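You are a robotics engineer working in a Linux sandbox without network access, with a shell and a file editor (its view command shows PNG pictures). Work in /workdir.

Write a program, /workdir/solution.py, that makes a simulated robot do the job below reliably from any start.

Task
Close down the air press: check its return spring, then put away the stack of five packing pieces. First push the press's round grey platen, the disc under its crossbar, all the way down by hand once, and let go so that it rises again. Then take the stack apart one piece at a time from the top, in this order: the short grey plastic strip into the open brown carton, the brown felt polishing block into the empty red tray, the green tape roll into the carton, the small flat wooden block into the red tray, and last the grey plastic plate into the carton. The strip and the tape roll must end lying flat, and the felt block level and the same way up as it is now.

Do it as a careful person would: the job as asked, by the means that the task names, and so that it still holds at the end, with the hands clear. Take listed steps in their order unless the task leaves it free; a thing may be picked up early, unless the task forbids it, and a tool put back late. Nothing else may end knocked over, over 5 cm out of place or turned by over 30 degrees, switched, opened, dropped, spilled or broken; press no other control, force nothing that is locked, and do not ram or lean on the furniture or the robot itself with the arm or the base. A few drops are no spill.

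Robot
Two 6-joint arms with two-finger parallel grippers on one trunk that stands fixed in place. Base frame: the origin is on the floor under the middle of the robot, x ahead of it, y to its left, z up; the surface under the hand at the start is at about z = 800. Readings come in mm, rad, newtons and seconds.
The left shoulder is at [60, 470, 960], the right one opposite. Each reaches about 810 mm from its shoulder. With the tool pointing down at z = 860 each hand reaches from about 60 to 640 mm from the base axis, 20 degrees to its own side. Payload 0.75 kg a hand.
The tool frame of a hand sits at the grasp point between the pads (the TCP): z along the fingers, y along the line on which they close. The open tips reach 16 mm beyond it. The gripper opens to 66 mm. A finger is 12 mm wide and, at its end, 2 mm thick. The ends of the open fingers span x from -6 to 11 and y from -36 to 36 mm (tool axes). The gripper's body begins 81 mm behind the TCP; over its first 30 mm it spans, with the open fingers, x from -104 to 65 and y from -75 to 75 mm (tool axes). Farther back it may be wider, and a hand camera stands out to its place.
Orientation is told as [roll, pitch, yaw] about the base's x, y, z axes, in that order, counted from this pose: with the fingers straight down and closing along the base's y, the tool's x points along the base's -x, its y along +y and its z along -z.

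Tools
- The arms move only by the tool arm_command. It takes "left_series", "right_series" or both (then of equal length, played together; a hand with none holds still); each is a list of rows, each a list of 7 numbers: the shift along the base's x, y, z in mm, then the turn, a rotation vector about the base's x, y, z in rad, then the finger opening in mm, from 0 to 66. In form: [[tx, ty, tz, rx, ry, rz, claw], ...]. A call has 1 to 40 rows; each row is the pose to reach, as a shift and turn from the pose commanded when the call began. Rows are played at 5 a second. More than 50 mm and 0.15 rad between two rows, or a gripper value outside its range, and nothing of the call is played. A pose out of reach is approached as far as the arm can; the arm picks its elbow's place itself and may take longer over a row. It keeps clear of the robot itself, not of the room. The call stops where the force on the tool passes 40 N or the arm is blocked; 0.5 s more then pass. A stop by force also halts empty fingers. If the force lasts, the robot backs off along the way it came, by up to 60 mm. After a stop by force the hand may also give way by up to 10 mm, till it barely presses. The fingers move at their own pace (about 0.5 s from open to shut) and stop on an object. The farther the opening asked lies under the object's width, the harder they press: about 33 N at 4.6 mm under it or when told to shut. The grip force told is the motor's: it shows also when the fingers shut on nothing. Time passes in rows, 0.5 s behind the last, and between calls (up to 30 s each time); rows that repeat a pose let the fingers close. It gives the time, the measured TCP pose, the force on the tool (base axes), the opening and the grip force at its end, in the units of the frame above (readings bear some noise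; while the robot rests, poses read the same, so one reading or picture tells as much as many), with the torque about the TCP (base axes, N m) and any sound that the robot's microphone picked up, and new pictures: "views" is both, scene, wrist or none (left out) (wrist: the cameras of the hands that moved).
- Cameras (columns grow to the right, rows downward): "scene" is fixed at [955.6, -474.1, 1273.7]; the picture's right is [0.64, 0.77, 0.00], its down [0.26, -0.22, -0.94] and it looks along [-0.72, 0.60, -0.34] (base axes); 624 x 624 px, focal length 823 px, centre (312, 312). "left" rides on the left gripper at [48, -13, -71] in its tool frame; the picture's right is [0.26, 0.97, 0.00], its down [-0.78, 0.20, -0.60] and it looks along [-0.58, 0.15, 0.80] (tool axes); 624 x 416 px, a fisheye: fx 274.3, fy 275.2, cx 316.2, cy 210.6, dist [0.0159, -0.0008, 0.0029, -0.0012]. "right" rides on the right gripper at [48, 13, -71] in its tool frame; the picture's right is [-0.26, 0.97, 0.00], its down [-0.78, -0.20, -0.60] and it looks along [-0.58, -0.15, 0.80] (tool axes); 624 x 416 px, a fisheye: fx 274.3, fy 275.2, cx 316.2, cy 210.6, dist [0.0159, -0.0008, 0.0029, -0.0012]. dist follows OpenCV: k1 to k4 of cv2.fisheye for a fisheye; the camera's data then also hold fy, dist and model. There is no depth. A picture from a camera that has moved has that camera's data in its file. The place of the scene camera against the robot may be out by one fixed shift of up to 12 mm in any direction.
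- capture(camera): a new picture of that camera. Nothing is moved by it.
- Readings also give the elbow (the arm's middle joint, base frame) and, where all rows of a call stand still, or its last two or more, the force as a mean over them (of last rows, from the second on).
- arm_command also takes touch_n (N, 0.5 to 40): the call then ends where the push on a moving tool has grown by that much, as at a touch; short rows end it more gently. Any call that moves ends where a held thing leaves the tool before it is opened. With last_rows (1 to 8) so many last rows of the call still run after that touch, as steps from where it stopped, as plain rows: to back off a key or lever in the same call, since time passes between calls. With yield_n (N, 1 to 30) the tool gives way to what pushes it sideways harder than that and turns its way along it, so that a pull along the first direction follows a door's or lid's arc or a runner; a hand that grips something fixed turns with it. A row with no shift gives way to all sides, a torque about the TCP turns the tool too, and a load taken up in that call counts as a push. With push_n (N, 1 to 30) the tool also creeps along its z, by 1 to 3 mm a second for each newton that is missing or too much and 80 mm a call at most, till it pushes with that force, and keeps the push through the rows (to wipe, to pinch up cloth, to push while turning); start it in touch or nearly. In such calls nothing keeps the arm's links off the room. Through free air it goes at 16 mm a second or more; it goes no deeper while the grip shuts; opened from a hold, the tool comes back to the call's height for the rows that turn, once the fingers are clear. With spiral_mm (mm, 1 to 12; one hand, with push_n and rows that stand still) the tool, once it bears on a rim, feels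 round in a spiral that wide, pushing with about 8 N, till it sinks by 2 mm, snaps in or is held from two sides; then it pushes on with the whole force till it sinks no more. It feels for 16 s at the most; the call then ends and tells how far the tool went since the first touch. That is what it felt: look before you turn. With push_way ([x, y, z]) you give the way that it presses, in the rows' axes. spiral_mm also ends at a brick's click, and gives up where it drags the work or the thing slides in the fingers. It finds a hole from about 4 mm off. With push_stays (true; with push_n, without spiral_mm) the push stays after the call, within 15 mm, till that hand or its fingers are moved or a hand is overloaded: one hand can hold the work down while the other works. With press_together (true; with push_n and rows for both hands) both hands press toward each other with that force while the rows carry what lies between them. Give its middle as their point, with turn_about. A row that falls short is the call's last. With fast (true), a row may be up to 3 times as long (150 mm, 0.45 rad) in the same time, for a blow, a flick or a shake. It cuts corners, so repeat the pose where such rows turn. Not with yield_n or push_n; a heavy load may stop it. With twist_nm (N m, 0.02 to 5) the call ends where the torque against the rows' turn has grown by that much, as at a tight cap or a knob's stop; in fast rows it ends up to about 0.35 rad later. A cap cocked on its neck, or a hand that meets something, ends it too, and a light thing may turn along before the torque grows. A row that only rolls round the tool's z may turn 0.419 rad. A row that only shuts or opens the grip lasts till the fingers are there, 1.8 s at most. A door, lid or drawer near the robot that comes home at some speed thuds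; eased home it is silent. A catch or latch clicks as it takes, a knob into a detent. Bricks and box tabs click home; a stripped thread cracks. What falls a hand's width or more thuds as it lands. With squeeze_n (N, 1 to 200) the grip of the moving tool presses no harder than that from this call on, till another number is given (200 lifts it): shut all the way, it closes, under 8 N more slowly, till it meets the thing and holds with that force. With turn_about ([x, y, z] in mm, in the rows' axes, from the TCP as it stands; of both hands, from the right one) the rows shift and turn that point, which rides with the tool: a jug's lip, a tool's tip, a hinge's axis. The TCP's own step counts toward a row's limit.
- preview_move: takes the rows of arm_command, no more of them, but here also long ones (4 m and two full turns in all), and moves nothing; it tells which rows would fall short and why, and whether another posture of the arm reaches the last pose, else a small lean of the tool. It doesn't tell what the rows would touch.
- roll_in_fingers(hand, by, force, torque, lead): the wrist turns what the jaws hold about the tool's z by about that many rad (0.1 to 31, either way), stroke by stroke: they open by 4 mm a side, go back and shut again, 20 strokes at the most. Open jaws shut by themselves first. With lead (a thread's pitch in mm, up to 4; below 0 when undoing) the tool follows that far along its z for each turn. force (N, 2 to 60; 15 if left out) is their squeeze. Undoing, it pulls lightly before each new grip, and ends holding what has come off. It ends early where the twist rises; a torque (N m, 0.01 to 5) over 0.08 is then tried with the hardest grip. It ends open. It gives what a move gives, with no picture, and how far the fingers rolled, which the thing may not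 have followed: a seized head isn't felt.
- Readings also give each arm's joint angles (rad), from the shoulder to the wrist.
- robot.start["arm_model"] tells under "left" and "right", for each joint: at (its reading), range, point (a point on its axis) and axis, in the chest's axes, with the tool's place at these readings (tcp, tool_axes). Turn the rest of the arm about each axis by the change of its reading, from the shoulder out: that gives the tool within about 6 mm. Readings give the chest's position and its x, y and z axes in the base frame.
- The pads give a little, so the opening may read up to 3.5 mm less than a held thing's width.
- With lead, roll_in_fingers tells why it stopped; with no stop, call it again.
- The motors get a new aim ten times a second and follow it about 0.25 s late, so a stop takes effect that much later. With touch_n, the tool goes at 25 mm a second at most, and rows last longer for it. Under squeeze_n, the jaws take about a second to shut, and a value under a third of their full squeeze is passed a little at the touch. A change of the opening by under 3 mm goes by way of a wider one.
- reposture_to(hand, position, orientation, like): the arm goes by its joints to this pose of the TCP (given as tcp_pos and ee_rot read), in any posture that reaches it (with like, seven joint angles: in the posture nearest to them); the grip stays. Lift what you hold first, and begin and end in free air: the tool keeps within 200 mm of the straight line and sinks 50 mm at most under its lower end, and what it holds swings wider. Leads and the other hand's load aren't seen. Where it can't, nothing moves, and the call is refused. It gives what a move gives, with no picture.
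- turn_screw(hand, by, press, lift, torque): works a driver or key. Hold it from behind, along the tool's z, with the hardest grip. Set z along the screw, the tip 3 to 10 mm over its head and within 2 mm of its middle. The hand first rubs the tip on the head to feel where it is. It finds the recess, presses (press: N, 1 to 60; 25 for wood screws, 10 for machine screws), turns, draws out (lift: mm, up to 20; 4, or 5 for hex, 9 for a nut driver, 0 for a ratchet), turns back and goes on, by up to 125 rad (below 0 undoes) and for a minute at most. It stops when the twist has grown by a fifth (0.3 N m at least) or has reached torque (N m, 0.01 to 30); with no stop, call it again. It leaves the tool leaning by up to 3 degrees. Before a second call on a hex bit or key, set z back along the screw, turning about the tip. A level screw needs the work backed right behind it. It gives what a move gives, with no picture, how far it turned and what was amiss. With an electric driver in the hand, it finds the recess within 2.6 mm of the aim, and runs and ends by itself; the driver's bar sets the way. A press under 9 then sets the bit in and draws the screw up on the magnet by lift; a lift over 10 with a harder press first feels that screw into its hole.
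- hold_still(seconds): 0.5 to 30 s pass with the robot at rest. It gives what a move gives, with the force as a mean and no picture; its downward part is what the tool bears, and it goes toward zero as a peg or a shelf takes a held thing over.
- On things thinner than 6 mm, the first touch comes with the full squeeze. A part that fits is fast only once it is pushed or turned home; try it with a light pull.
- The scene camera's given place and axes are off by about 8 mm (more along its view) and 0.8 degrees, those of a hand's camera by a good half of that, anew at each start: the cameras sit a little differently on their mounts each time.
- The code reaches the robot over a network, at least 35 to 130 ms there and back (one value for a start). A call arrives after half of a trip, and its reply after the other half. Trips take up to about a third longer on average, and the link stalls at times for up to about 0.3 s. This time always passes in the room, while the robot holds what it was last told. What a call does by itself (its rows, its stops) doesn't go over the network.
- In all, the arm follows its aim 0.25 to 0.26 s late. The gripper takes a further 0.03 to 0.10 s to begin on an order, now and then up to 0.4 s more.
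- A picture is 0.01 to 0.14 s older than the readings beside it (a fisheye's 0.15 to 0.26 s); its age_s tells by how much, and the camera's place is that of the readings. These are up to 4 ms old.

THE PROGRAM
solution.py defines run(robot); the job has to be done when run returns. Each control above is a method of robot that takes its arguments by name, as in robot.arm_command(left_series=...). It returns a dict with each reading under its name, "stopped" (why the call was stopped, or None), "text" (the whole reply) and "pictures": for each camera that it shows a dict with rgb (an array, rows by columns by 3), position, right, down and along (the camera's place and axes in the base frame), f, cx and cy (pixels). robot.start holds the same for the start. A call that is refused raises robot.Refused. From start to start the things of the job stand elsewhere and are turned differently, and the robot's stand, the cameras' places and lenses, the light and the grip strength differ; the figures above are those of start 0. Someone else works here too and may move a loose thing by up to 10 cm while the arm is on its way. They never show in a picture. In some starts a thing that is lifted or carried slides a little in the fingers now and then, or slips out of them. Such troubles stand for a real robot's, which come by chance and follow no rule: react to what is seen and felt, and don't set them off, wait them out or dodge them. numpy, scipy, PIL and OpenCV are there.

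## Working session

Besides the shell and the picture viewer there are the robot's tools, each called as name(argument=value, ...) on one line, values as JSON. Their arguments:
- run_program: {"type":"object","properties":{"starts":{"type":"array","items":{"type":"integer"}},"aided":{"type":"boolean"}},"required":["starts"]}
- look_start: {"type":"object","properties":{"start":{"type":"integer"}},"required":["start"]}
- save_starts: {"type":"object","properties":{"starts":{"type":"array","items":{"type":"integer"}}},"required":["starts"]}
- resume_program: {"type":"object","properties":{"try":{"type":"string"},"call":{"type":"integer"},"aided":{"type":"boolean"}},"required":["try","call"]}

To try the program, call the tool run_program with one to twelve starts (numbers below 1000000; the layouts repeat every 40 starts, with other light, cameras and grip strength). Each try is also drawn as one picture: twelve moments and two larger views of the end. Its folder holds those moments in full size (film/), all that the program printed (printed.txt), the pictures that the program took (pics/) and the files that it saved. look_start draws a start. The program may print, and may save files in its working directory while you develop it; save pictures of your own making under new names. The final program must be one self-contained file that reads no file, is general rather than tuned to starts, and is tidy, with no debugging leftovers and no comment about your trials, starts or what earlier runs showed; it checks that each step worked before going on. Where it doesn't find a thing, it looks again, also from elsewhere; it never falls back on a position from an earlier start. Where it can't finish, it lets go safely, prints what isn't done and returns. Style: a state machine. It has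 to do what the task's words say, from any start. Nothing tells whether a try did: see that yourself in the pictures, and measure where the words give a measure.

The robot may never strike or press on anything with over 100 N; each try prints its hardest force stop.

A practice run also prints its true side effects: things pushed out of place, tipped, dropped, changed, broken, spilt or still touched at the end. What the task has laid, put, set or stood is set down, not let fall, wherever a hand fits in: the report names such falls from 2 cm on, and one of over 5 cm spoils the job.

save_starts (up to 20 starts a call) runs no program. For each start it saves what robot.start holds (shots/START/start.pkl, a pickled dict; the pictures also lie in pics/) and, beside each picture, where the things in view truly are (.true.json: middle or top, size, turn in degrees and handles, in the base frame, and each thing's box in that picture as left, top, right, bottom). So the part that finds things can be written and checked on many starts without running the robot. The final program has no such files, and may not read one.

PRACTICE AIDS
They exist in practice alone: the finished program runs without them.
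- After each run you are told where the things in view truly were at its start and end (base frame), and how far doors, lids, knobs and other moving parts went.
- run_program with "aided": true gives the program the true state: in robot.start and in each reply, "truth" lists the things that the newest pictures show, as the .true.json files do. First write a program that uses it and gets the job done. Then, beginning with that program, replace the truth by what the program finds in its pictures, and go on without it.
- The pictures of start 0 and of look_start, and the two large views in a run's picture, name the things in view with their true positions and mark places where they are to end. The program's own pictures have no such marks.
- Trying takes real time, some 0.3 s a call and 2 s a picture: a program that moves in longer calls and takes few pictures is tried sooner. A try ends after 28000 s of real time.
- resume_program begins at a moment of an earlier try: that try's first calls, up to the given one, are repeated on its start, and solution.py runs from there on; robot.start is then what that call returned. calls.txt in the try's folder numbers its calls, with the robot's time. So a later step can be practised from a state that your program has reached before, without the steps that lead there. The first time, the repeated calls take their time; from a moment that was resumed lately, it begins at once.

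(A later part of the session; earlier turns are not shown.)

```bash
cd /workdir; cat src/e_job.py src/z_debug.py
```

```text
# ------------------------------------------------------------------ the job

class Job:
    """The state machine. Each state is a method that checks its own work and gives the next one."""

    SURVEY = [(290, 100, 1050, 0.0, 0.0), (270, 250, 1020, 0.7, 0.1), (330, 150, 1000, 1.5, 0.0),
              (280, -30, 1020, -0.8, 0.1), (340, 60, 1010, -0.2, 0.45)]     # x, y outward, z, yaw, tilt
    HOVER = 45.0        # height over a grasp from which it is checked
    PATIENCE = 6        # setbacks allowed in one step

    def __init__(self, robot):
        self.robot = robot
        self.arms = [Arm(robot, "right"), Arm(robot, "left")]
        self.press = make_press()
        tray = make_container("red tray", 150, 130, 32, "red")
        carton = make_container("carton", 118, 118, 45, "brown")
        self.steps = [(make_block("strip", 86, 18, 16, "grey"), carton), (make_felt_block(), tray),
                      (make_tape_roll(), carton), (make_block("wooden block", 43, 50, 8, "brown"), tray),
                      (make_block("plate", 87, 51, 15, "grey", may_lean=True), carton)]
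        self.containers = [tray, carton]
        self.pieces = [piece for piece, _ in self.steps]
        self.world = World(self.arms, self.containers + self.pieces + [self.press])
        self.arm = self.push = self.transfer = None
        self.pushed, self.setbacks, self.complaints = False, 0, []

    def run(self):
        state = self.survey
        while state:
            try:
                state = state()
            except (Setback, self.robot.Refused) as trouble:
                print(f"Setback in '{state.__name__}': {trouble}")
                self.setbacks += 1
                state = self.recover if self.setbacks < self.PATIENCE + 3 else None
        undone = ["the platen is not pushed all the way down"] * (not self.pushed) + self.complaints
        undone += [f"the {piece.name} is not laid in the {container.name}" for piece, container in self.steps]
        print("Not done: " + "; ".join(undone) + "." if undone else "The job is done.")

    # ---- moves and looks that the states share

    def held(self):
        return next((thing for thing in self.world.known() if thing.holder), None)

    def travel(self, pose, claw=None, arm=None):
        arm, held = arm or self.arm, self.held()
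        solids = arm.solids(max(arm.opening, claw or 0))
        if held and held.holder is arm:
            solids = solids + [Solid(place(held.pose, held.body[0].corners), step=100)]
        arm.follow(plan_route(arm, pose, solids, self.world.standing()), claw)

    def is_near(self, pose):
        return norm(twist_between(self.arm.tool(), pose) / FREE) < 12

    def park(self, arm):
        pose = frame((250, 450 * arm.side, 1100), DOWN)
        if norm((arm.tool() - pose)[:3, 3]) > 40:
            self.travel(pose, arm=arm)

    def use(self, arm):
        self.arm = arm
        for other in self.arms:
            if other is not arm:
                self.park(other)

    def look(self, *wanted):
        """Take in a picture, which must show the wanted things. Tells whether one has moved."""
        view, held = self.arm.photograph(), self.held()
        if held:
            if not self.transfer.is_gripped():
                raise Setback(f"the {held.name} is not in the hand")
            self.world.doubt(held, SLIP)
        moved = [self.world.has_moved(view, thing) for thing in wanted if thing is not self.press]
        verdicts = self.world.observe(view)
        for thing in wanted:
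            if thing is not held and not verdicts.get(thing):
                self.world.forget(thing, *self.world.contents(thing))
                raise Setback(f"the {thing.name} is not seen where it should be")
        return any(moved)

    # ---- finding things

    def survey(self):
        """Look over the bench with each hand in turn, till all is found and both are calibrated."""
        world, views = self.world, []
        for arm in self.arms:
            if arm.calibrated and not self.missing():
                continue
            self.use(arm)
            own, elsewhere = [], min(self.setbacks, 1) * RANDOM.uniform(-1, 1, 3) * (40, 60, 0)
            for x, y, z, yaw, tilt in self.SURVEY:
                rotation = pointing(-arm.side * yaw, tilt, -0.3 * arm.side)
                self.travel(frame(elsewhere + (x, arm.side * y, z), rotation), WIDE_OPEN)
                own.append(arm.photograph())
            if not arm.calibrated:
                world.align_camera(own)
                if not world.known():
                    world.find_container(own, self.containers[self.setbacks % 2])
            arm.calibrated |= world.calibrate(own, self.containers)
            if arm.calibrated:
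                views += own
                self.find_missing(views)
        if self.missing() or not all(arm.calibrated for arm in self.arms):
            raise Setback("not found: " + ", ".join(thing.name for thing in self.missing() or self.containers))
        return self.next_step

    def missing(self):
        needed = {thing for step in self.steps for thing in step} | {self.press}
        return [thing for thing in self.world.things if thing.pose is None and thing in needed]

    def find_missing(self, views):
        world, stacked = self.world, [piece for piece, _ in self.steps]
        for container in self.containers:
            if container.pose is None:
                world.find_container(views, container)
        if self.press.pose is None:
            world.find_press(views, self.press)
        if not all(arm.calibrated for arm in self.arms):
            return
        if any(piece.pose is None for piece in stacked):
            world.forget(*stacked)
            any(world.find_stack(views, stacked[top:]) for top in range(len(stacked) - 1))
        for piece in self.pieces[::-1]:
            if piece.pose is None:
                tops = [other.top() for other in self.pieces if other.pose is not None]
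                world.find_piece(views, piece, [BENCH, BENCH + 3] * 2 + tops)

    def next_step(self):
        if not self.pushed:
            return self.approach_platen
        if self.steps and self.is_laid(*self.steps[0]):
            self.steps.pop(0)
            self.setbacks = 0
        return self.choose_grasp if self.steps else self.finish

    @staticmethod
    def is_laid(piece, container):
        """Whether a piece lies well in a container. If it really leans, its middle is raised too."""
        raised = piece.pose[2, 3] - piece.size[2] / 2 - container.bottom() - WALL
        level = piece.pose[2, 2] > np.cos(0.4 if raised < 4 or piece.may_lean else 0.13)
        return level and container.holds(piece) and piece.top() < container.top() + 9

    # ---- the press

    def approach_platen(self):
        push = self.push = max((Push(arm, self.press, side) for arm in self.arms for side in (-1, 1)),
                               key=lambda push: push.merit)
        self.use(push.arm)
        self.travel(push.stand_off(90), WIDE_OPEN)
        self.look(self.press)
        push.update()
        self.arm.move(push.stand_off(8), 10)
        self.look(self.press)
        push.update()
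        self.arm.move(push.poses([-9], push.STROKE)[0], 8, within=2.5)
        return self.push_platen

    def push_platen(self):
        """Stroke on till the platen has made its travel, or stroke after stroke takes it no farther."""
        push, deepest, leeway = self.push, 0, 0
        for _ in range(30):
            try:
                push.stroke()
            except Blocked:     # the spring has pushed the hand back a little
                push.boost, leeway = max(push.boost - 0.3, -1.5), leeway + 0.1
            else:
                if not push.is_bearing():
                    raise Setback("the finger is not on the platen")
                deepest, leeway = max(deepest, push.depth()), leeway + 0.5 * (push.depth() > PLATEN_STROKE - 5)
            if deepest > PLATEN_STROKE - min(leeway, 3.5):
                self.pushed, self.setbacks = True, 0
                return self.release_platen
        raise Setback("the platen does not go all the way down")

    def release_platen(self):
        self.push.withdraw()
        if self.world.platen_is_down(self.arm.photograph(), self.press):
            self.complaints.append("the platen has not risen again")
        self.arm.move(self.push.stand_off(90), 12)
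        self.push = None
        return self.next_step

    # ---- the stack

    def choose_grasp(self):
        (piece, container), *later = self.steps
        follower = next((other for other, target in later if target is container), None)
        self.transfer = max((Transfer(self.world, arm, width, piece, container, follower)
                             for arm in self.arms for width in {grip[2] for grip in piece.grips}),
                            key=lambda transfer: transfer.merit - 0.1 * transfer.width)
        if self.transfer.merit < -15:
            raise Setback(f"no way is found to bring the {piece.name} into the {container.name}")
        self.use(self.transfer.arm)
        return self.reach

    def reach(self):
        transfer, piece = self.transfer, self.transfer.piece
        self.travel(shifted(transfer.grasp_pose(), self.HOVER * Z), transfer.opening)
        self.world.doubt(piece, 3 * FLAT)
        if self.look(piece):
            return self.choose_grasp
        self.arm.move(shifted(transfer.grasp_pose(), (min(piece.size[2], 24) + 6) * Z), 10, within=2.5)
        self.world.doubt(piece, FLAT)
        if self.look(piece):
            return self.choose_grasp
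        return self.grasp

    def grasp(self):
        arm, piece = self.arm, self.transfer.piece
        arm.move(self.transfer.grasp_pose(), 6, within=1.5)
        arm.grip(self.transfer.width - 8, rows=5)
        if not self.transfer.is_gripped():
            raise Setback(f"the fingers did not close on the {piece.name}")
        self.transfer.origin = piece.pose
        self.world.put(piece, inv(arm.tool()) @ piece.pose, FREE, holder=arm)
        return self.lift

    def lift(self):
        self.arm.move(shifted(self.arm.tool(), 22 * Z), 6)
        self.look(self.transfer.piece)
        self.transfer.update()
        return self.carry

    def carry(self):
        transfer = self.transfer
        for _ in range(5):
            if transfer.merit < -12:
                break
            self.travel(transfer.hover_pose())
            self.look(transfer.piece, transfer.container)
            transfer.update()
            if self.is_near(transfer.hover_pose()):
                return self.set_down
        raise Setback(f"no room is found in the {transfer.container.name}")

    def set_down(self):
        arm, transfer = self.arm, self.transfer
        arm.move(transfer.hover_pose(), 8, within=2.5)
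        arm.move(transfer.entry_pose(), 6)
        arm.move(transfer.rim_pose(), 6, within=2.5)
        arm.move(shifted(transfer.release_pose(), 7 * Z), 6)
        self.world.doubt(transfer.container, FLAT)
        self.look(transfer.piece)
        transfer.update()
        if not self.is_near(shifted(transfer.release_pose(), 7 * Z)):
            self.setbacks += 1
            arm.move(shifted(arm.tool(), 50 * Z), 8)
            return self.carry if self.setbacks < self.PATIENCE else self.recover
        arm.move(shifted(transfer.release_pose(), Z), 4)
        self.let_go()
        return self.inspect

    def let_go(self):
        arm, piece = self.arm, self.held()
        self.world.put(piece, arm.tool() @ piece.pose, 2 * FREE)
        arm.grip(self.transfer.width + Transfer.RELEASE_GAP, rows=4)
        arm.move(shifted(arm.tool(), 65 * Z), 9)

    def inspect(self):
        piece, container = self.steps[0]
        self.world.doubt(container, 2 * FLAT)
        if self.look(container, piece) or not self.is_laid(piece, container):
            self.world.forget(piece, container, *self.world.contents(container))
            raise Setback(f"the {piece.name} does not seem to lie well in the {container.name}")
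        return self.next_step

    # ---- setbacks and the end

    def recover(self):
        """Free the hand, laying back what it holds, and then look over the bench again."""
        arm, held = self.arm, self.held()
        if self.push:
            if self.press.pose is not None and self.push.depth() > 0 and self.push.is_bearing():
                self.push.withdraw()
            arm.move(arm.tool() @ frame(-110 * Z), 8)
            self.push = None
        elif held and self.transfer.is_gripped():
            back = self.transfer.origin @ inv(held.pose)
            self.travel(shifted(back, 22 * Z))
            arm.move(back, 5, within=2.5)
            self.let_go()
        else:
            if held:
                self.world.forget(held)
            arm.grip(arm.opening + Transfer.RELEASE_GAP)
            arm.move(shifted(arm.tool(), max(BENCH + 140 - arm.tool()[2, 3], 5) * Z), 10)
        return self.survey if self.setbacks < self.PATIENCE else self.finish

    def finish(self):
        for arm in sorted(self.arms, key=lambda arm: arm is not self.arm):
            self.park(arm)


def run(robot):
    Job(robot).run()


# ---- development only
import pickle, time, traceback, builtins
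np.set_printoptions(precision=1, suppress=True, linewidth=200)
CLOCK = [0, time.time()]; LOG = []; JOB = []; SNAP = {}
class Spy:
    def __init__(s, robot):
        s.r = robot; s.start = robot.start; s.Refused = robot.Refused; LOG.append(dict(robot.start, call='start'))
    def __getattr__(s, name):
        def f(**k):
            t0 = time.time(); r = getattr(s.r, name)(**k); CLOCK[0] += time.time() - t0; LOG.append(dict(r, call=name, args=k))
            if r['stopped'] or 'reach' in r['text']: say('STOP', (r['stopped'] or 'reach')[:130].replace('the force on the tool passed its limit','F').split('(the read')[0], len(k.get('left_series', k.get('right_series', ()))))
            for l in r['text'].split('\n'):
                if 'sound' in l or 'heard' in l: say('SOUND', l[:100])
            if r.get('pictures') and JOB: snap('pre')
            return r
        return f
NOTES = open('notes.txt', 'w')
def say(*a): builtins.print(len(LOG) - 1, *a, file=NOTES, flush=True)
def print(*a): say('PRINT', *a); builtins.print(len(LOG) - 1, str(*a)[:110])
def snap(key):
    w = JOB[0].world
    SNAP[len(LOG) - 1, key] = dict(cov=w.cov.copy(), errors=[a.errors.copy() for a in w.arms], cast=[a.lens.cast for a in w.arms], last=[a.last_look for a in w.arms], poses=[t.pose for t in w.things], holders=[t.holder and t.holder.name for t in w.things], steps=len(JOB[0].steps))
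def wrap(cls, name, after):
    f = getattr(cls, name)
    @__import__("functools").wraps(f)
    def g(s, *a, **k):
        r = f(s, *a, **k); after(s, r, *a); return r
    setattr(cls, name, g)
def brief(P): return 'None' if P is None else '%s y%.0f t%.0f' % (P[:3, 3], np.degrees(np.arctan2(P[1, 0], P[0, 0])), np.degrees(np.arccos(min(P[2, 2], 1))))
DEG = np.array([1, 1, 1, 57.3, 57.3, 57.3])
wrap(Job, '__init__', lambda s, r, *a: JOB.append(s))
wrap(Job, 'survey', lambda s, r: say('survey', '; '.join(t.name[:5] + brief(t.pose) for t in s.world.things[:3] + s.world.things[-1:]), 't%.0f' % LOG[-1]['time']))
wrap(World, 'shows', lambda s, r, v, t, p: say('locate', t.name, len(v), r, brief(p), s.tally(v, t, p[None])[:, 0].round()))
wrap(World, 'platen_is_down', lambda s, r, v, p: say('PLATEN down', r))
wrap(World, 'has_moved', lambda s, r, v, t: r and say('MOVED', t.name, brief(t.pose)))
def _obs(s, r, v, things=None):
    snap('post')
    if things is None: say(' look', ' '.join('%s%s%.0f/%.0f' % ((t.name[:2], ':' if r[t] else '!') + tuple(np.ravel(v.evidence(t, (s.to_camera(v, t.holder) @ t.pose)[None])))) for t in r), *[twist_between(GRIP[0], t.pose) * DEG for t in s.things if t.holder])
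wrap(World, 'observe', _obs)
wrap(Job, 'approach_platen', lambda s, r: say('push', s.arm.name, '%.1f' % s.push.merit, s.push.numbers * [1, 1, 1, 57, 57, 57, 100]))
def _bear(p, r, *x):
    a = p.arm; u = unit(a.reach(a.joints)); o = place(inv(p.press.pose) @ a.tool(), p.fingertip(p.numbers[0])) @ about(Z, BAR_ANGLE)
    say(' d%.1f at %.0f,%.0f F%.0f,%.0f' % (p.depth(), *o[:2], u @ a.force, unit(Z - u[2] * u) @ a.force))
wrap(Push, 'bear', _bear)
wrap(Job, 'choose_grasp', lambda s, r: say('PLAN', s.transfer.piece.name, s.arm.name, 'w%d m%.1f' % (s.transfer.width, s.transfer.merit), brief(s.transfer.grasp_pose() @ frame(rotation=DOWN))))
GRIP = [None]
def _grasp(s, r):
    t = s.transfer; GRIP[0] = t.piece.pose; say(' grasp w%.1f' % s.arm.opening, 'miss', place(s.arm.tool(), TIP) - place(t.origin @ t.grasps[t.chosen(t.numbers)], TIP))
wrap(Job, 'grasp', _grasp)
wrap(Job, 'inspect', lambda s, r: say(' laid', brief(s.transfer.piece.pose), 'cont', brief(s.transfer.container.pose), 'off', twist_between(s.transfer.spots(s.transfer.numbers), s.transfer.piece.pose) * DEG, 'gaps', np.ravel(s.transfer.gaps(s.transfer.numbers[None])), 't%.0f' % LOG[-1]['time']))
real_run = run
def run(robot):
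    try: real_run(Spy(robot))
    except Exception: say(traceback.format_exc()); builtins.print(traceback.format_exc())
    finally: say('wall robot %.0f all %.0f cpu %.0f' % (CLOCK[0], time.time() - CLOCK[1], time.process_time())); pickle.dump(LOG, open('log.pkl', 'wb')); pickle.dump(SNAP, open('snap.pkl', 'wb'))
```

```bash
cd /workdir; cat src/c_vision.py
```

```text
# ------------------------------------------------------------------ pictures

class Lens:
    """A hand camera's fisheye model."""

    def __init__(self, picture):
        self.focal = np.array([picture["f"], picture["fy"]])
        self.centre = np.array([picture["cx"], picture["cy"]])
        self.warp = np.r_[np.array(picture["dist"])[::-1], 1]
        self.cast = None    # the camera's colour cast, once it has been measured
        rows, columns = picture["rgb"].shape[:2]
        self.cells = np.stack(np.meshgrid(np.arange(0.5, columns, 2), np.arange(0.5, rows, 2)), -1)
        offset = (self.cells - self.centre) / self.focal
        angles = np.linspace(0, 1.5, 300)
        angle = np.interp(norm(offset, axis=-1), angles * np.polyval(self.warp, angles ** 2), angles)
        self.rays = np.dstack([unit(offset) * np.sin(angle)[..., None], np.cos(angle)])
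        self.blind = angle > 1.08
        self.blind[[0, -1]] = True

    def pixels(self, points):
        radius = np.hypot(points[..., 0], points[..., 1]) + 1e-9
        angle = np.minimum(np.arctan2(radius, points[..., 2]), 1.6)
        scale = angle * np.polyval(self.warp, angle ** 2) / radius
        return self.centre + self.focal * points[..., :2] * scale[..., None]

    def depth(self, solids, pose):
        """Half-size picture of the distance to solids whose pose in the camera's frame is given."""
        depth = np.full(self.blind.shape, 1e4, np.float32)
        for solid in solids:
            towards = unit(place(pose, solid.corners))
            axis = unit(towards.mean(0))
            spread = (towards @ axis).min()
            near = self.rays @ axis >= (spread if spread > 0 else -1)
            entry = solid.entry(inv(pose)[:3, 3], self.rays[near] @ pose[:3, :3])
            depth[near] = np.minimum(depth[near], entry)
        return depth


def lookup(image, pixels):
    column, row = np.moveaxis(np.rint(pixels).astype(int), -1, 0)
    return image[row.clip(0, image.shape[0] - 1), column.clip(0, image.shape[1] - 1)]


class View:
    """One picture of a hand camera, sorted into colours, with the readings that go with it."""

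    def __init__(self, arm, rgb):
        self.arm, self.lens, self.rgb = arm, arm.lens, rgb
        self.joints, self.opening = arm.joints, arm.opening
        image = cv2.GaussianBlur(rgb.astype(np.float32), (0, 0), 0.7)
        chroma = np.log(image[..., ::2] + 8) - np.log(image[..., 1:2] + 8)
        if self.lens.cast is None:
            lit, cast = chroma[(image.min(2) > 70) & (image.max(2) < 235)], np.zeros(2, np.float32)
            for radius in (0.2, 0.12, 0.08, 0.05):
                cast = np.vstack([cast, lit[norm(lit - cast, axis=1) < radius]]).mean(0)
            self.lens.cast = cast
        warm, cold = np.moveaxis(chroma - self.lens.cast, -1, 0)
        hue, saturation, light = np.degrees(np.arctan2(cold, warm)), np.hypot(warm, cold), image.mean(2)
        violet = cold + 1.2 * warm + 0.03 * ramp(light, 70, 30)     # the tinge of the grey plastic
        self.colours = {
            "red": ramp(abs(hue + 3), 28, 18) * ramp(saturation, 0.15, 0.33),
            "brown": ramp(abs(hue + 54), 26, 16) * ramp(saturation, 0.1, 0.25),
            "green": ramp(abs(hue + 140), 40, 25) * ramp(saturation, 0.15, 0.35),
            "blue": ramp(abs(hue - 105), 35, 22) * ramp(saturation, 0.2, 0.4),
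            "grey": ramp(saturation, 0.32, 0.22) * ramp(light, 160, 130) * ramp(violet, 0.032, 0.072),
            "pale": ramp(saturation, 0.35, 0.25) * ramp(light, 50, 80),
            "dark": ramp(image.max(2), 80, 50)}
        image[..., ::2] /= np.exp(self.lens.cast)
        self.shades = np.dstack([image.mean(2), 2 * (image[..., ::2] - image[..., 1:2])])
        self.cover = {}     # for each thing: depth of all else, and where that has the thing's colour

    def outline(self, thing, solid, poses):
        """The solid's visible outline for each of the poses (camera frame).

        Gives, per outline point: the pose's index, the point on the solid, its pixel, the outward
        direction in the picture and the length in pixels that it stands for.
        """
        eyes = -np.einsum("hji,hj->hi", poses[:, :3, :3], poses[:, :3, 3])
        first, second = (eyes @ side.T > (side * solid.points).sum(1) for side in (solid.first, solid.second))
        which, sample = np.nonzero((first != second) | (first & solid.creases))
        points, rotations = solid.points[sample], poses[which, :3, :3]
        seen = np.einsum("nij,nj->ni", rotations, points) + poses[which, :3, 3]
        pixels = self.lens.pixels(seen)
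        along = self.lens.pixels(seen + np.einsum("nij,nj->ni", rotations, solid.spans[sample])) - pixels
        outward = unit(along)[:, ::-1] * (-1, 1) * np.where(first[which, sample], 1, -1)[:, None]
        free = norm(seen, axis=1) < lookup(self.cover[thing][0], pixels / 2 - 0.25)
        for mask in thing.masks:
            if mask is not solid:
                free &= mask.entry(eyes[which], points - eyes[which]) > 0.995
        return which[free], points[free], pixels[free], outward[free], norm(along[free], axis=1)

    def evidence(self, thing, poses, reach=2.5):
        """For each pose: how many pixels of outline the picture bears out, and how many should show."""
        borne, shown = np.zeros((2, len(poses)))
        for solid in thing.looks:
            which, _, pixels, outward, length = self.outline(thing, solid, poses)
            inner, outer = pixels - reach * outward, pixels + reach * outward
            inside, outside = lookup(self.shades, inner), lookup(self.shades, outer)
            proof = ramp(norm(inside - outside, axis=1) / (20 + inside[:, 0]), 0.06, 0.25)
            if solid.colour:
                colour = self.colours[solid.colour]
                alike = lookup(self.cover[thing][1], outer / 2 - 0.25)
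                change = np.maximum(1 - lookup(colour, outer), 0.7 * np.maximum(alike, proof))
                proof = lookup(colour, inner) * change * (0.6 + 0.4 * proof)
            lit = 0.3 + 0.7 * ramp(inside[:, 0], 20, 45)    # deep shade tells little either way
            borne += np.bincount(which, proof * length, len(poses))
            shown += np.bincount(which, np.maximum(proof, lit) * length, len(poses))
        return borne, shown

    def edges(self, thing, pose, reach):
        """Outline points, the edge pixels found within reach of them, their normals and weights."""
        found = []
        offsets = np.arange(-reach - 3, reach + 3.1, 0.5)
        for solid in thing.looks:
            _, points, pixels, outward, length = self.outline(thing, solid, pose[None])
            if not len(points):
                continue
            lines = (pixels[:, None] + offsets[:, None] * outward[:, None]).astype(np.float32)
            shades = cv2.remap(self.shades, lines, None, cv2.INTER_CUBIC, borderMode=cv2.BORDER_REPLICATE)
            slope = norm(shades[:, 6:-4] - shades[:, 4:-6], axis=2)
            before, here, after = slope[:, :-2], slope[:, 1:-1], slope[:, 2:]
            merit = ((here >= before) & (here > after) & (here > 3.5)) * np.minimum(here, 25)
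            merit *= np.exp(-0.5 * (offsets[6:-6] / reach) ** 2)
            if solid.colour:
                colour = cv2.remap(self.colours[solid.colour], lines, None, cv2.INTER_LINEAR)
                merit *= np.maximum(colour[:, 1:-11] - colour[:, 11:-1] - 0.3, 0)
            keep = np.flatnonzero(merit.max(1) > 0)
            peak = keep, merit[keep].argmax(1)
            shift = offsets[6:-6][peak[1]] + (before - after)[peak] / (before - 2 * here + after)[peak] / 4
            found.append((points[keep], pixels[keep] + shift[:, None] * outward[keep], outward[keep],
                          np.minimum(length[keep] / 6, 1)))
        return [np.concatenate(column) for column in zip(*found)]


# ------------------------------------------------------------------ the estimate

SLIDE = np.array([1, 1, 0, 0, 0, 0])        # ways in which a thing can be off, per mm: shifted,
FLAT = np.array([1, 1, 0, 0, 0, 0.02])      # turned as well,
FREE = np.array([1, 1, 1, 0.03, 0.03, 0.03])    # or anyhow
SEATED = 0.15 * FREE                        # how well a thing lies on what is under it
SLIP = np.array([2, 0.3, 2, 0.015, 0.06, 0.015])    # how a piece can shift in the fingers
FOUND = SEATED + (10, 10, 0, 0, 0, 0.08)    # how well a search places a thing
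MISS_COST = 0.4     # a pose scores its pixels of outline that are borne out, less this share of all


class World:
    """Kalman filter over the errors of both arms and the poses of all things."""

    GOOD_MATCH = 0.55   # share of its outline that must be borne out for a thing to count as seen
    IN_VIEW = 60        # pixels of outline that must show for a picture to tell anything

    def __init__(self, arms, things):
        self.arms, self.things = arms, things
        sigma = []
        for member in arms + things:
            own = Arm.ERROR_SIGMA if member in arms else FREE
            member.slots = np.arange(len(own)) + len(sigma)
            sigma += list(own)
        self.cov = np.diag(np.square(sigma))

    def known(self):
        return [thing for thing in self.things if thing.pose is not None]

    def standing(self):
        return [thing for thing in self.known() if not thing.holder]

    def put(self, thing, pose, sigma, holder=None):
        """Start a thing's estimate afresh."""
        thing.pose, thing.holder = pose, holder
        self.fade(thing.slots, 0, sigma)

    def fade(self, slots, share, sigma):
        self.cov[slots] *= share
        self.cov[:, slots] *= share
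        self.cov[slots, slots] += (1 - share ** 2) * sigma ** 2

    def contents(self, container):
        return [thing for thing in self.standing() if thing is not container and container.holds(thing)]

    def doubt(self, thing, sigma):
        """Allow that a thing has shifted a little, and with it what it contains."""
        group = [thing] + ([] if thing.holder else self.contents(thing))
        for one, other in itertools.product(group, group):
            self.cov[one.slots, other.slots] += sigma ** 2

    def to_camera(self, view, held=False, errors=None):
        """Transform into a view's camera frame from the base frame or, if held, the tool frame."""
        arm = view.arm
        errors = arm.errors if errors is None else errors
        mount = nudged(arm.mount, errors[..., Arm.MOUNT])
        return inv(mount if held else arm.tool(view.joints, errors) @ mount)

    def linearise(self, view, thing, change=0.0):
        """A thing's pose in the camera's frame after a change of the state, and its derivative."""
        count, step = len(self.cov), 1e-5
        changes = change + step * np.eye(count + 1, count, -1)
        pose = thing.pose if thing.slots is None else nudged(thing.pose, changes[:, thing.slots])
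        poses = self.to_camera(view, thing.holder, view.arm.errors + changes[:, view.arm.slots]) @ pose
        return poses[0], twist_between(poses[0], poses[1:]).T / step

    def find_cover(self, view, things):
        """Work out for each of the things what else is expected in the picture."""
        fingers = view.lens.depth(view.arm.solids(view.opening)[:5], self.to_camera(view, held=True))
        fingers = cv2.erode(np.where(view.lens.blind, 0, fingers), np.ones((5, 5)))
        depths = {other: view.lens.depth(other.body, self.to_camera(view, other.holder) @ other.pose)
                  for other in self.known() if other.holder in (None, view.arm)}
        for thing in things:
            nearest, alike = np.full_like(fingers, 1e4), np.zeros_like(fingers)
            for other, depth in depths.items():
                if other is not thing:
                    alike[depth < nearest] = other.colour == thing.colour
                    nearest = np.minimum(nearest, depth)
            nearest = np.minimum(1.01 * nearest + 1, cv2.erode(nearest, np.ones((3, 3))) + 12)
            own = np.where(view.lens.blind, 0, 1e4) if thing.name == "fingers" else fingers
            view.cover[thing] = np.minimum(nearest, own), alike

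    def track(self, view, thing):
        """The pose in the camera's frame that fits best among those that the estimate allows."""
        pose, slope = self.linearise(view, thing)
        spread = np.linalg.cholesky(slope @ self.cov @ slope.T + 1e-10 * np.eye(6))
        guesses = np.vstack([np.zeros(6), 1.3 * RANDOM.normal(size=(1200, 6))])
        blur = view.lens.pixels(nudged(pose, guesses @ spread.T)[:, :3, 3]).std(0).max()

        def score(tries, scale):
            poses = nudged(pose, tries @ spread.T)
            borne, shown = view.evidence(thing, poses, np.clip(blur * scale, 2, 7))
            return borne - MISS_COST * shown - 2 * (tries ** 2).sum(1)

        scales = [scale for scale in 0.5 * 0.65 ** np.arange(8) if scale > min(0.3, 0.5 / blur)]
        best = evolve(guesses[:int(100 + 50 * blur)], score,
                      lambda tries, scale: tries + scale * RANDOM.normal(size=tries.shape), scales, 12, 16)
        return nudged(pose, spread @ best)

    def verdict(self, view, thing, pose):
        """True if the picture shows the thing at that pose, False if not, None if it can't tell."""
        borne, shown = np.ravel(view.evidence(thing, pose[None]))
        return None if shown < self.IN_VIEW else bool(borne > self.GOOD_MATCH * shown)

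    def fit(self, view, poses):
        """The change of the state, and its covariance, that lays the outlines on the edges."""
        prior, change = inv(self.cov), np.zeros(len(self.cov))
        information = prior
        for reach, outliers in ((4, (50, 8, 2)), (3, (1.5, 1)), (2, (0.7, 0.7))):
            edges = {thing: view.edges(thing, pose, reach) for thing, pose in poses.items()}
            poses = dict(poses)
            for outlier in outliers:
                information, pull = prior.copy(), prior @ change
                for thing in filter(edges.get, edges):
                    points, pixels, normals, weights = edges[thing]
                    poses[thing], slope = self.linearise(view, thing, change)
                    near = nudged(poses[thing], 1e-5 * np.eye(7, 6, -1))
                    miss = ((view.lens.pixels(place(near, points)) - pixels) * normals).sum(-1)
                    rows = (miss[1:] - miss[0]).T / 1e-5
                    weighted = rows.T * weights / (1 + (miss[0] / outlier) ** 2)
                    information += slope.T @ (weighted @ rows) @ slope
                    pull += slope.T @ (weighted @ miss[0])
                change = change - np.linalg.solve(information, pull)
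        return change, inv(information)

    def observe(self, view, things=None):
        """Take in a picture. Gives the verdict on each known thing."""
        arm = view.arm
        memory = 0.9 * np.exp(-2 * norm(view.joints - arm.last_look))
        self.fade(arm.slots[Arm.PLAY], memory, Arm.ERROR_SIGMA[Arm.PLAY])
        arm.errors[Arm.PLAY] *= memory
        arm.last_look = view.joints
        things = things or [thing for thing in self.known() if thing.holder in (None, arm)]
        self.find_cover(view, things)
        poses = {thing: self.track(view, thing) for thing in things
                 if self.verdict(view, thing, self.to_camera(view, thing.holder) @ thing.pose) is not None}
        verdicts = {thing: self.verdict(view, thing, pose) for thing, pose in poses.items()}
        change, cov = self.fit(view, {thing: poses[thing] for thing in poses if verdicts[thing]})
        self.cov = (cov + cov.T) / 2
        for member in self.arms:
            member.errors = member.errors + change[member.slots]
        for thing in self.known():
            thing.pose = nudged(thing.pose, change[thing.slots])
        return verdicts

    def align_camera(self, views):
        """Learn how a camera sits on its hand from the open fingers, dark in all of the pictures."""
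        view = View(views[0].arm, np.max([view.rgb for view in views], axis=0))
        fingers = make_fingers(view.opening)
        fingers.pose, fingers.holder = frame(), view.arm
        return self.observe(view, [fingers]).get(fingers) and self.observe(view, [fingers]).get(fingers)

    def spots(self, view, thing, heights):
        """Points at the given heights that lie behind random pixels of the thing's colour."""
        odds = cv2.blur(view.colours[thing.colour], (5, 5))[::2, ::2] ** 4
        odds = odds * (view.cover[thing][0] > 120) * (1.02 - view.cover[thing][1])
        camera = inv(self.to_camera(view))
        rays = view.lens.rays.reshape(-1, 3) @ camera[:3, :3].T
        odds = (odds.ravel().astype(float) + 1e-9) * (rays[:, 2] < -0.25)
        rays = rays[RANDOM.choice(len(rays), len(heights), p=odds / odds.sum())]
        return camera[:3, 3] + rays * ((heights - camera[2, 3]) / rays[:, 2])[:, None]

    def press_guesses(self, views):
        """The places along the bench's far side that lay the press's hoses on thin coloured lines."""
        poses = frame(np.stack(grid(np.arange(450, 900, 5), np.arange(-450, 450, 5), [BENCH]), 1))
        misses = np.zeros(len(poses))
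        for view, (colour, course) in itertools.product(views, HOSES.items()):
            lines = cv2.morphologyEx(view.colours[colour], cv2.MORPH_TOPHAT, np.ones((9, 9)))
            gaps = cv2.distanceTransform(np.uint8(lines < 0.5), cv2.DIST_L2, 3)
            points = np.linspace(course[:-1], course[1:], 4, endpoint=False).reshape(-1, 3)
            misses += lookup(gaps, view.lens.pixels(place(self.to_camera(view) @ poses, points))).clip(max=10).sum(1)
        return poses[np.argsort(misses)[:50]]

    def resting_guesses(self, views, thing, levels=(BENCH,)):
        """Poses behind pixels of the thing's colour in which it rests at one of the levels."""
        guesses = []
        for view in views:
            count = 3000 // len(views)
            rests = thing.rests[RANDOM.integers(len(thing.rests), size=count)]
            spots = self.spots(view, thing, RANDOM.choice(levels, count) + abs(rests[:, 2]) @ thing.size / 2)
            guesses.append(frame(spots, about(Z, RANDOM.uniform(0, 2 * np.pi, count)) @ rests))
        guesses = np.concatenate(guesses)
        distances = np.min([norm(guesses[:, :3, 3] - arm.shoulder, axis=1) for arm in self.arms], axis=0)
        return guesses[distances <= max(680, distances.min())]

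    def tally(self, views, thing, poses, reach=4):
        """The evidence of several pictures together."""
        return sum(np.array(view.evidence(thing, self.to_camera(view, thing.holder) @ poses, reach)) for view in views)

    def score(self, views, thing, poses, reach=2.5):
        return (1, -MISS_COST) @ self.tally(views, thing, poses, reach)

    def shows(self, views, thing, pose):
        """Whether the pictures together show the thing at this pose."""
        self.prepare(views, thing)
        borne, shown = self.tally(views, thing, pose[None])[:, 0]
        return borne > max(thing.plainness * shown, 3 * self.IN_VIEW)

    def search(self, views, thing, guesses, freedom=FLAT):
        """The pose near any of the guesses that the pictures together bear out best."""
        def mutate(poses, scale):
            return nudged(poses, scale * freedom * RANDOM.normal(size=(len(poses), 6)))

        return evolve(guesses, lambda poses, scale: self.score(views, thing, poses, np.clip(scale, 2, 7)),
                      mutate, (8, 6, 5, 4, 3, 2, 1.5, 1, 0.7), 40, 10)

    def prepare(self, views, thing):
        for view in views:
            self.find_cover(view, [thing])

    def best_fit(self, views, things, openings):
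        """Take in the pictures after each of several opening steps, and keep the best outcome.

        If none shows any of the things, the estimate stays as it was. Tells whether one did.
        """
        def save():
            return self.cov.copy(), [arm.errors.copy() for arm in self.arms], [thing.pose for thing in self.things]

        def restore(cov, errors, poses):
            self.cov = cov.copy()
            for arm, values in zip(self.arms, errors):
                arm.errors = values.copy()
            for thing, pose in zip(self.things, poses):
                thing.pose = pose

        def clearness(view):
            self.find_cover(view, things)
            return sum(self.tally([view], thing, thing.pose[None])[1, 0] for thing in things)

        outcomes = [(0, save())]
        for opening in openings:
            restore(*outcomes[0][1])
            opening()
            for view in sorted(views, key=clearness, reverse=True):
                self.observe(view, things)
            scores = [self.score(views, thing, thing.pose[None])[0] for thing in things
                      if self.shows(views, thing, thing.pose)]
            outcomes.append((sum(scores), save()))
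        score, state = max(outcomes, key=lambda outcome: outcome[0])
        restore(*state)
        return score > 0

    def calibrate(self, views, things):
        """Learn an arm's errors from its pictures of known things."""
        things = [thing for thing in things if thing.pose is not None]
        return bool(things) and self.best_fit(views, things, [partial(self.observe, view, things) for view in views[:3]])

    def find_container(self, views, container):
        """Each picture is searched by itself, as they may not agree before the arm is calibrated."""
        def sight(view):
            self.find_cover(view, [container])
            pose = self.search([view], container, self.resting_guesses([view], container), FREE * (1, 1, 1, 0.2, 0.2, 1))
            self.put(container, frame((*pose[:2, 3], BENCH + container.size[2] / 2), about(Z, heading(pose))), FOUND + 20 * SLIDE)
            self.observe(view, [container])

        self.best_fit(views, [container], [partial(sight, view) for view in views[-5:]])

    def find_press(self, views, press):
        self.prepare(views, press)
        pose = self.search(views, press, self.press_guesses(views), SLIDE / 2)
        self.best_fit(views, [press], [partial(self.put, press, pose, SEATED + FLAT + 15 * SLIDE)])

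    def find_stack(self, views, pieces):
        """Look for these pieces lying on one another, the first on top."""
        stack, heights = make_stack(pieces)
        self.prepare(views, stack)
        pose = self.search(views, stack, self.resting_guesses(views, stack))
        found = self.shows(views, stack, pose)
        for piece, height in zip(pieces, heights):
            self.put(piece, shifted(pose, height * Z), SEATED + 2 * FLAT)
        if found and self.shows(views, pieces[0], pieces[0].pose):
            return True
        self.forget(*pieces)
        return False

    def find_piece(self, views, piece, levels):
        """Look for a piece that rests at one of the levels or leans on something."""
        self.prepare(views, piece)
        guesses = self.resting_guesses(views, piece, levels)
        resting = self.search(views, piece, guesses)
        guesses[::3] = resting
        leaning = self.search(views, piece, nudged(guesses, 10 * FREE * RANDOM.normal(size=(len(guesses), 6))), FREE)
        is_resting = (1.15, -1) @ self.score(views, piece, np.array([resting, leaning])) > 0
        pose, sigma = (resting, FOUND + FREE / 2) if is_resting else (leaning, 4 * FREE)
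        self.best_fit(views, [piece], [partial(self.put, piece, pose, sigma)])

    @staticmethod
    def forget(*things):
        for thing in things:
            thing.pose = thing.holder = None

    def has_moved(self, view, thing):
        """Check whether a thing was pushed or has slipped; if so, follow it and all that went with it."""
        spread, freedom, sigma, group = 4 * SLIP, SLIP / 2, 2 * SLIP, [thing]
        if not thing.holder:
            spread, freedom, sigma = 45 * SLIDE + 15 * FLAT, FLAT, FOUND
            group = [other for other in self.standing() if norm((other.pose - thing.pose)[:2, 3]) < 60]
        self.find_cover(view, group)
        camera = self.to_camera(view, thing.holder)
        here = inv(camera) @ self.track(view, thing)
        borne, shown = self.tally([view], thing, here[None], 2.5)[:, 0]
        if borne > max(0.85 * shown, self.IN_VIEW):
            return False
        steps = RANDOM.normal(size=(5000, 6)).clip(-2, 2) * RANDOM.choice([0.12, 1, 1, 1, 1], (5000, 1))
        there = self.search([view], thing, nudged(thing.pose, spread * steps), freedom)
        old, new = self.score([view], thing, np.array([here, there]))
        if new < old + 0.15 * shown + 25 or not self.verdict(view, thing, camera @ there):
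            return False
        motion = there @ inv(thing.pose)
        for other in group:
            old, new = self.score([view], other, np.array([other.pose, motion @ other.pose]), 4)
            if new >= old or other is thing:
                self.put(other, motion @ other.pose, sigma, thing.holder)
        return True

    def platen_is_down(self, view, press):
        """Whether a picture shows the platen at the bottom of its travel rather than at the top."""
        platen = make_platen()
        self.find_cover(view, [platen])
        offsets = 2 * RANDOM.normal(size=(500, 3))
        up, down = (self.score([view], platen, shifted(press.pose, offsets - depth * Z)).max()
                    for depth in (0, PLATEN_STROKE))
        return down > up
```

```bash
cd /workdir; cat tools/ed.py tools/s.sh tools/r.sh; cat tmp/exp18.py; cat tools/t9.py; ls tools runs; cat notes.txt | head -30
```

```text
def sub(name,*pairs):
    import glob
    f=glob.glob(f'/workdir/src/{name}_*.py')[0];s=open(f).read()
    for a,b in zip(pairs[::2],pairs[1::2]):
        assert s.count(a)==1,(s.count(a),a);s=s.replace(a,b)
    open(f,'w').write(s)
def cut(name,a,b,new):
    import glob
    f=glob.glob(f'/workdir/src/{name}_*.py')[0];s=open(f).read();assert s.count(a)==1,(s.count(a),a);i=s.index(a);j=s.index(b,i) if b else len(s)
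    open(f,'w').write(s[:i]+new+s[j:])
#!/bin/sh
# short digest of runs
for d in /workdir/runs/$1*; do echo "== ${d##*/}"; python - $d <<'P'
import sys,re
o=[]
for l in open(sys.argv[1]+'/notes.txt'):
    n,_,t=l.strip().partition(' ');t=t.strip()
    if re.match(r'd-?\d',t):
        d=float(t.split()[0][1:]);o.append('%.0f'%d if d<60 else t.replace(' at ','@').replace(' ',''))
    elif t.startswith('STOP'): o.append('X'+n if 'F at' in t else 'STOP%s(%s)'%(n,t[5:50]))
    elif t.startswith('SOUND'): o.append(t.split()[-1]+n)
    elif t.startswith('push'): o.append(' '.join(t.split()[1:3]))
    elif t.startswith('PLATEN'): o.append('DOWN' if 'True' in t else 'UP')
    elif t.startswith('MOVED'): o.append('MOVED%s:%s'%(n,t[6:10]))
    elif t.startswith('PLAN'): o.append('|'+t[5:7]+('L' if ' left ' in t else 'R')+re.search(r' m(-?\d+)',t).group(1))
    elif 'Setback' in t: o.append('SETBACK'+n)
    elif t.startswith('wall'): o.append(t)
print(' '.join(o))
P
done
for d in /workdir/runs/$1*; do echo ${d##*/} $(grep ' push ' $d/notes.txt); grep ' R ' $d/notes.txt | sed 's/ R / /' | sort -s -k2,${2:-3} | cut -c1-260; done

real_push=Job.push_platen
def push_platen(job):
    a=job.arm;p=job.push;out=[]
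    def do(f,*x,**k):
        try: f(*x,**k);return True
        except Setback as e: return False
    def short(ok):
        u=unit(a.reach(a.joints));t=unit(np.cross(Z,u));o=p.spot()@about(Z,BAR_ANGLE)
        return '%.0f@%.0f F%.0f,%.0f'%(p.depth(),o[1],u@a.force,np.cross(u,t)@a.force)+'T'*('thud' in LOG[-1]['text']) if ok else 'X%s/%d'%((LOG[-1]['stopped'] or '')[15:17].strip(),len(LOG[-1]['args'][a.name+'_series']))
    def stroke():
        try: Push.stroke(p);out.append(short(True))
        except Setback: out.append(short(False));raise
    p.stroke=stroke;n0=p.numbers.copy()
    for rep in range(REPS):
      for v in VARIANTS:
        p.numbers=n0.copy();vars(p).update(v);out.clear();p.boost=0;p.update()
        for i in range(4):
            if do(a.move,p.poses([-9],40)[0],8,within=2.5): break
        ok=do(real_push,job)
        true=[t['now'] for t in job.robot.r.capture(camera=a.name).get('truth',[]) if t['name']=='press platen']
        n1=len(LOG);ok=ok and do(p.withdraw)
        say('R',*v.values(),'|'.join(out),true,'W%d'%sum(bool(l['stopped']) for l in LOG[n1:]),'' if ok else 'FAIL')
        if not ok:
            for i in range(3):
                if do(job.recover): break
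            job.push=p;do(job.travel,p.stand_off(90));do(a.move,p.stand_off(8),10)
        if len(LOG)>260: return
Job.push_platen=push_platen
exec(open('/workdir/tools/dev.py').read())
CASES=[('left',(651,-43)),('left',(651,-93)),('right',(651,-93)),('right',(651,-143)),('right',(701,-143)),('right',(701,-93)),('right',(751,-193))]
if len(sys.argv)>1: exec(sys.argv[1])
for hnd,xy in CASES:
  for sd in (1,-1):
    a=Arm(types.SimpleNamespace(start=start(0)),hnd);press=make_press();press.pose=frame(xy+(800,));t0=time.time()
    p=Push(a,press,sd);P=p.poses(p.CHECKS[0],p.STROKE*p.CHECKS[1]);z=P[[2,-1],:3,2]
    w=[]
    for i,h in enumerate(a.solids(66)):
        for j,b in enumerate(press.body):
            c=clearance([h],P,[types.SimpleNamespace(pose=press.pose,body=[b])],862);w.append((round(float(c.min()),1),i,j,int(c.argmin())))
    print(hnd[0],xy,'%.1f'%p.merit,p.numbers[:3].round(),np.degrees(p.numbers[3:]).round(),'tilt',np.degrees(np.arccos(-z[:,2])).round(),' '.join('%.1f:%d-%d@%d'%x for x in sorted(w)[:4]),flush=True)
runs:
003_start0
004_start20
005_start10
005_start4
006_start4
007_start3
007_start9
008_start3
009_start3
010_start9
011_start3
011_start9
012_start9
013_start9
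014_start9
015_start1
015_start3
016_start1
017_start1
018_start1
019_start1
020_start1
020_start3
021_start1
022_start3
023_start3
024_start3
025_start3
026_start0
027_start1
027_start2
027_start3
027_start4
028_start4
029_start2
030_start2
031_start3
032_start3
033_start3
034_start3
035_start10
035_start11
035_start12
035_start13
035_start19
035_start2
035_start3
035_start5
035_start6
035_start7
035_start8
035_start9
036_start19
037_start2
038_start2
039_start0
040_start9
041_start14
041_start15
041_start28
041_start42
041_start43
041_start48
041_start52
041_start59
042_start15
043_start15
044_start43
045_start15
046_start83
046_start89
046_start92
046_start94
046_start95
046_start99
047_start89
048_start68
048_start83
048_start92
048_start99
049_start89

tools:
carve.py
colstat.py
common.py
dev.py
ed.py
fit_finger.py
fit_global.py
fit_kin.py
fit_press.py
fit_press2.py
fit_run.py
fit_scene.py
fit_starts.py
fitk.py
fr.py
fr2.py
gripov.py
ik.py
ik2.py
ik3.py
ik4.py
kin.py
lagdata.py
mkres.py
mkres2.py
mkres3.py
mrep.py
r.sh
rep.py
s.sh
t1.py
t10.py
t11.py
t12.py
t13.py
t14.py
t15.py
t16.py
t17.py
t18.py
t19.py
t2.py
t20.py
t21.py
t22.py
t23.py
t24.py
t25.py
t26.py
t27.py
t28.py
t29.py
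t3.py
t30.py
t31.py
t32.py
t33.py
t4.py
t5.py
t6.py
t7.py
t8.py
t9.py
vis.py
```

```bash
cd /workdir; sh tools/r.sh 046 | cut -c1-200; ls runs/046_start83; 
```

```text
046_start83 28 push right -1.5 [ -1. 1.3 28.2 -27. 18.6 25.6 35.1]
61 0.5 0.002 11 31@33 F27,27 | X3/12 | X11/12 | X10/12 | X4/12 W 8
41 0.65 0.002 11 35@30 F5,25 | X10/12 | X8/12 | X8/12 | X12/12 W 0
046_start89 29 push right 6.0 [ 1. 5.2 23.7 -32.9 -161. 11.7 60.8]
46 0.5 0.002 11 39@25 F25,22 | 69@25 F10,30T W 0
95 0.5 0.002 11 34@25 F-6,23 | 68@25 F-2,29T W 0
134 0.5 0.002 11 29@24 F-20,28 | 69@24 F-2,28T W 0
179 0.5 0.002 11 33@24 F-7,24 | 68@23 F5,27T W 0
38 0.65 0.002 11 41@25 F-5,21 | 70@25 F5,29T W 0
67 0.65 0.002 7 31@24 F-15,24 | X3/8 | 68@24 F22,29T W 0
87 0.65 0.002 11 40@24 F2,21 | 69@24 F-6,28T W 0
112 0.65 0.002 7 38@25 F20,22 | 69@24 F2,29T W 0
127 0.65 0.002 11 38@23 F1,23 | 68@23 F-3,29T W 0
149 0.65 0.002 7 31@23 F-7,24 | 68@23 F17,28T W 0
172 0.65 0.002 11 42@26 F-5,22 | 69@25 F-3,33T W 0
195 0.65 0.002 7 35@22 F8,24 | 69@23 F10,27T W 0
79 0.65 0.003 16 30@24 F-13,27 | 64@24 F-14,29 | X3/17 | 69@24 F-5,35T W 0
120 0.65 0.003 16 34@24 F3,25 | 69@25 F1,29T W 0
162 0.65 0.003 16 31@24 F-6,26 | 64@25 F-15,30 | X3/17 | 69@24 F-17,33T W 0
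204 0.65 0.003 16 32@23 F-11,25 | 68@24 F-14,28T W 0
54 0.8 0.003 11 36@23 F2,23 | 69@23 F12,27T W 0
104 0.8 0.003 11 37@23 F-7,22 | 68@23 F2,27T W 0
141 0.8 0.003 11 32@23 F-15,23 | 69@25 F-13,27T W 0
188 0.8 0.003 11 33@23 F-2,26 | X3/12 | 69@24 F12,26T W 0
046_start92 28 push right -3.1 [ -1. 3.3 28.4 -26.3 20.3 29.3 35. ]
57 0.5 0.002 11 36@30 F-26,26 | X10/12 | X9/12 | X7/12 | X4/12 W 0
116 0.5 0.002 11 X12/12 | 65@32 F-7,27 W 0
40 0.65 0.002 11 43@31 F-11,22 | X11/12 | X4/6 | X8/12 | X8/12 W 0
83 0.65 0.002 7 X8/8 | X3/8 | 65@33 F-5,24 W 0
109 0.65 0.002 11 X4/12 | 43@31 F-8,20 | X3/7 | X2/12 | 65@32 F-7,27 W 0
97 0.65 0.003 16 32@29 F-26,26 | X5/17 | X5/17 | X17/17 | X3/17 W 0
73 0.8 0.003 11 X12/12 | X3/12 | 51@31 F-4,28 | X3/12 | X3/12 W 0
131 0.8 0.003 11 32@32 F-25,27 | X12/12 W 2
046_start94 28 push right 3.2 [ -1. -9.1 23.2 -29.6 16.6 16.1 50. ]
44 0.5 0.002 11 33@27 F-22,25 | 70@27 F17,31T W 0
103 0.5 0.002 11 29@25 F-25,27 | X12/12 | X4/12 | X6/12 | X5/12 W 0
159 0.5 0.002 11 33@24 F-17,25 | X3/7 | X12/12 | X11/12 | 71@26 F12,30T W 0
214 0.5 0.002 11 35@27 F-13,26 | X12/12 | 70@28 F1,31T W 0
36 0.65 0.002 11 32@27 F-10,24 | 71@27 F-3,29T W 0
69 0.65 0.002 7 36@24 F-12,25 | 71@25 F-9,29T W 0
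89 0.65 0.002 11 38@26 F7,21 | 71@26 F1,28T W 0
125 0.65 0.002 7 40@26 F-6,21 | 71@26 F-1,29T W 0
143 0.65 0.002 11 39@26 F-16,25 | 71@25 F3,28T W 0
180 0.65 0.002 7 40@25 F-7,22 | 71@26 F9,28T W 0
203 0.65 0.002 11 37@25 F-11,23 | X10/12 | 70@26 F6,30 W 0
235 0.65 0.002 7 36@25 F-18,25 | 69@25 F-20,29T W 0
81 0.65 0.003 16 34@26 F2,24 | 67@27 F-19,29 W 0
136 0.65 0.003 16 33@25 F-22,26 | 64@27 F-17,31 W 0
194 0.65 0.003 16 29@27 F-25,27 | X3/17 | X17/17 | X8/17 | X16/17 W 0
251 0.65 0.003 16 27@25 F-24,27 | X13/17 | X16/17 | 71@26 F-7,35T W 0
61 0.8 0.003 11 28@24 F-17,27 | X12/12 | X4/12 | X10/12 | X11/12 W 0
118 0.8 0.003 11 41@27 F8,21 | X3/7 | X3/12 | 57@26 F-22,28 | X3/12 W 0
173 0.8 0.003 11 29@25 F-25,26 | X12/12 | X7/12 | X7/12 | 71@26 F-5,32T W 0
226 0.8 0.003 11 32@29 F-17,25 | 68@28 F-5,29T W 0
046_start95 28 push right 3.3 [ -1. -7.5 24.5 -32.4 19.7 13.1 50. ]
47 0.5 0.002 11 41@26 F-11,21 | 70@26 F-11,31T W 0
104 0.5 0.002 11 31@26 F-17,25 | X7/12 | X7/12 | 69@26 F19,34T W 0
150 0.5 0.002 11 38@26 F12,22 | X4/12 | 69@25 F2,29T W 0
197 0.5 0.002 11 38@24 F-5,23 | 70@24 F-17,29T W 0
38 0.65 0.002 11 39@25 F-11,21 | X9/12 | 70@25 F-1,29T W 0
67 0.65 0.002 7 36@25 F-11,22 | 70@26 F15,32T W 0
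89 0.65 0.002 11 34@24 F-13,25 | X3/12 | 70@26 F-3,32T W 0
121 0.65 0.002 7 34@26 F1,25 | 70@27 F10,29T W 0
136 0.65 0.002 11 41@27 F27,20 | 70@27 F-10,30T W 0
168 0.65 0.002 7 40@26 F-11,22 | 70@26 F9,29T W 0
188 0.65 0.002 11 39@28 F9,23 | 69@28 F-1,29T W 0
213 0.65 0.002 7 36@26 F-10,22 | 69@26 F2,30T W 0
79 0.65 0.003 16 32@26 F-22,26 | 67@26 F-19,30T W 0
128 0.65 0.003 16 28@26 F-20,25 | 65@27 F9,29 W 0
176 0.65 0.003 16 27@26 F-23,27 | 64@26 F-24,31 W 0
220 0.65 0.003 16 31@26 F-23,27 | 66@26 F-18,30T W 0
59 0.8 0.003 11 35@27 F-21,25 | 70@28 F-9,30T W 0
114 0.8 0.003 11 39@25 F-4,24 | 70@25 F-3,28T W 0
161 0.8 0.003 11 37@26 F0,22 | X12/12 | 69@27 F7,29 W 0
206 0.8 0.003 11 32@25 F-19,24 | 70@26 F-3,30T W 0
046_start99 29 push right 0.8 [ -1. -4.7 27.2 -23.1 14.9 23.6 36.8]
55 0.5 0.002 11 X12/12 W 4
39 0.65 0.002 11 X12/12 | X7/12 | 65@29 F4,25 W 0
calls.txt
film
film.png
log.pkl
notes.txt
pics
printed.txt
snap.pkl
solution.py
```

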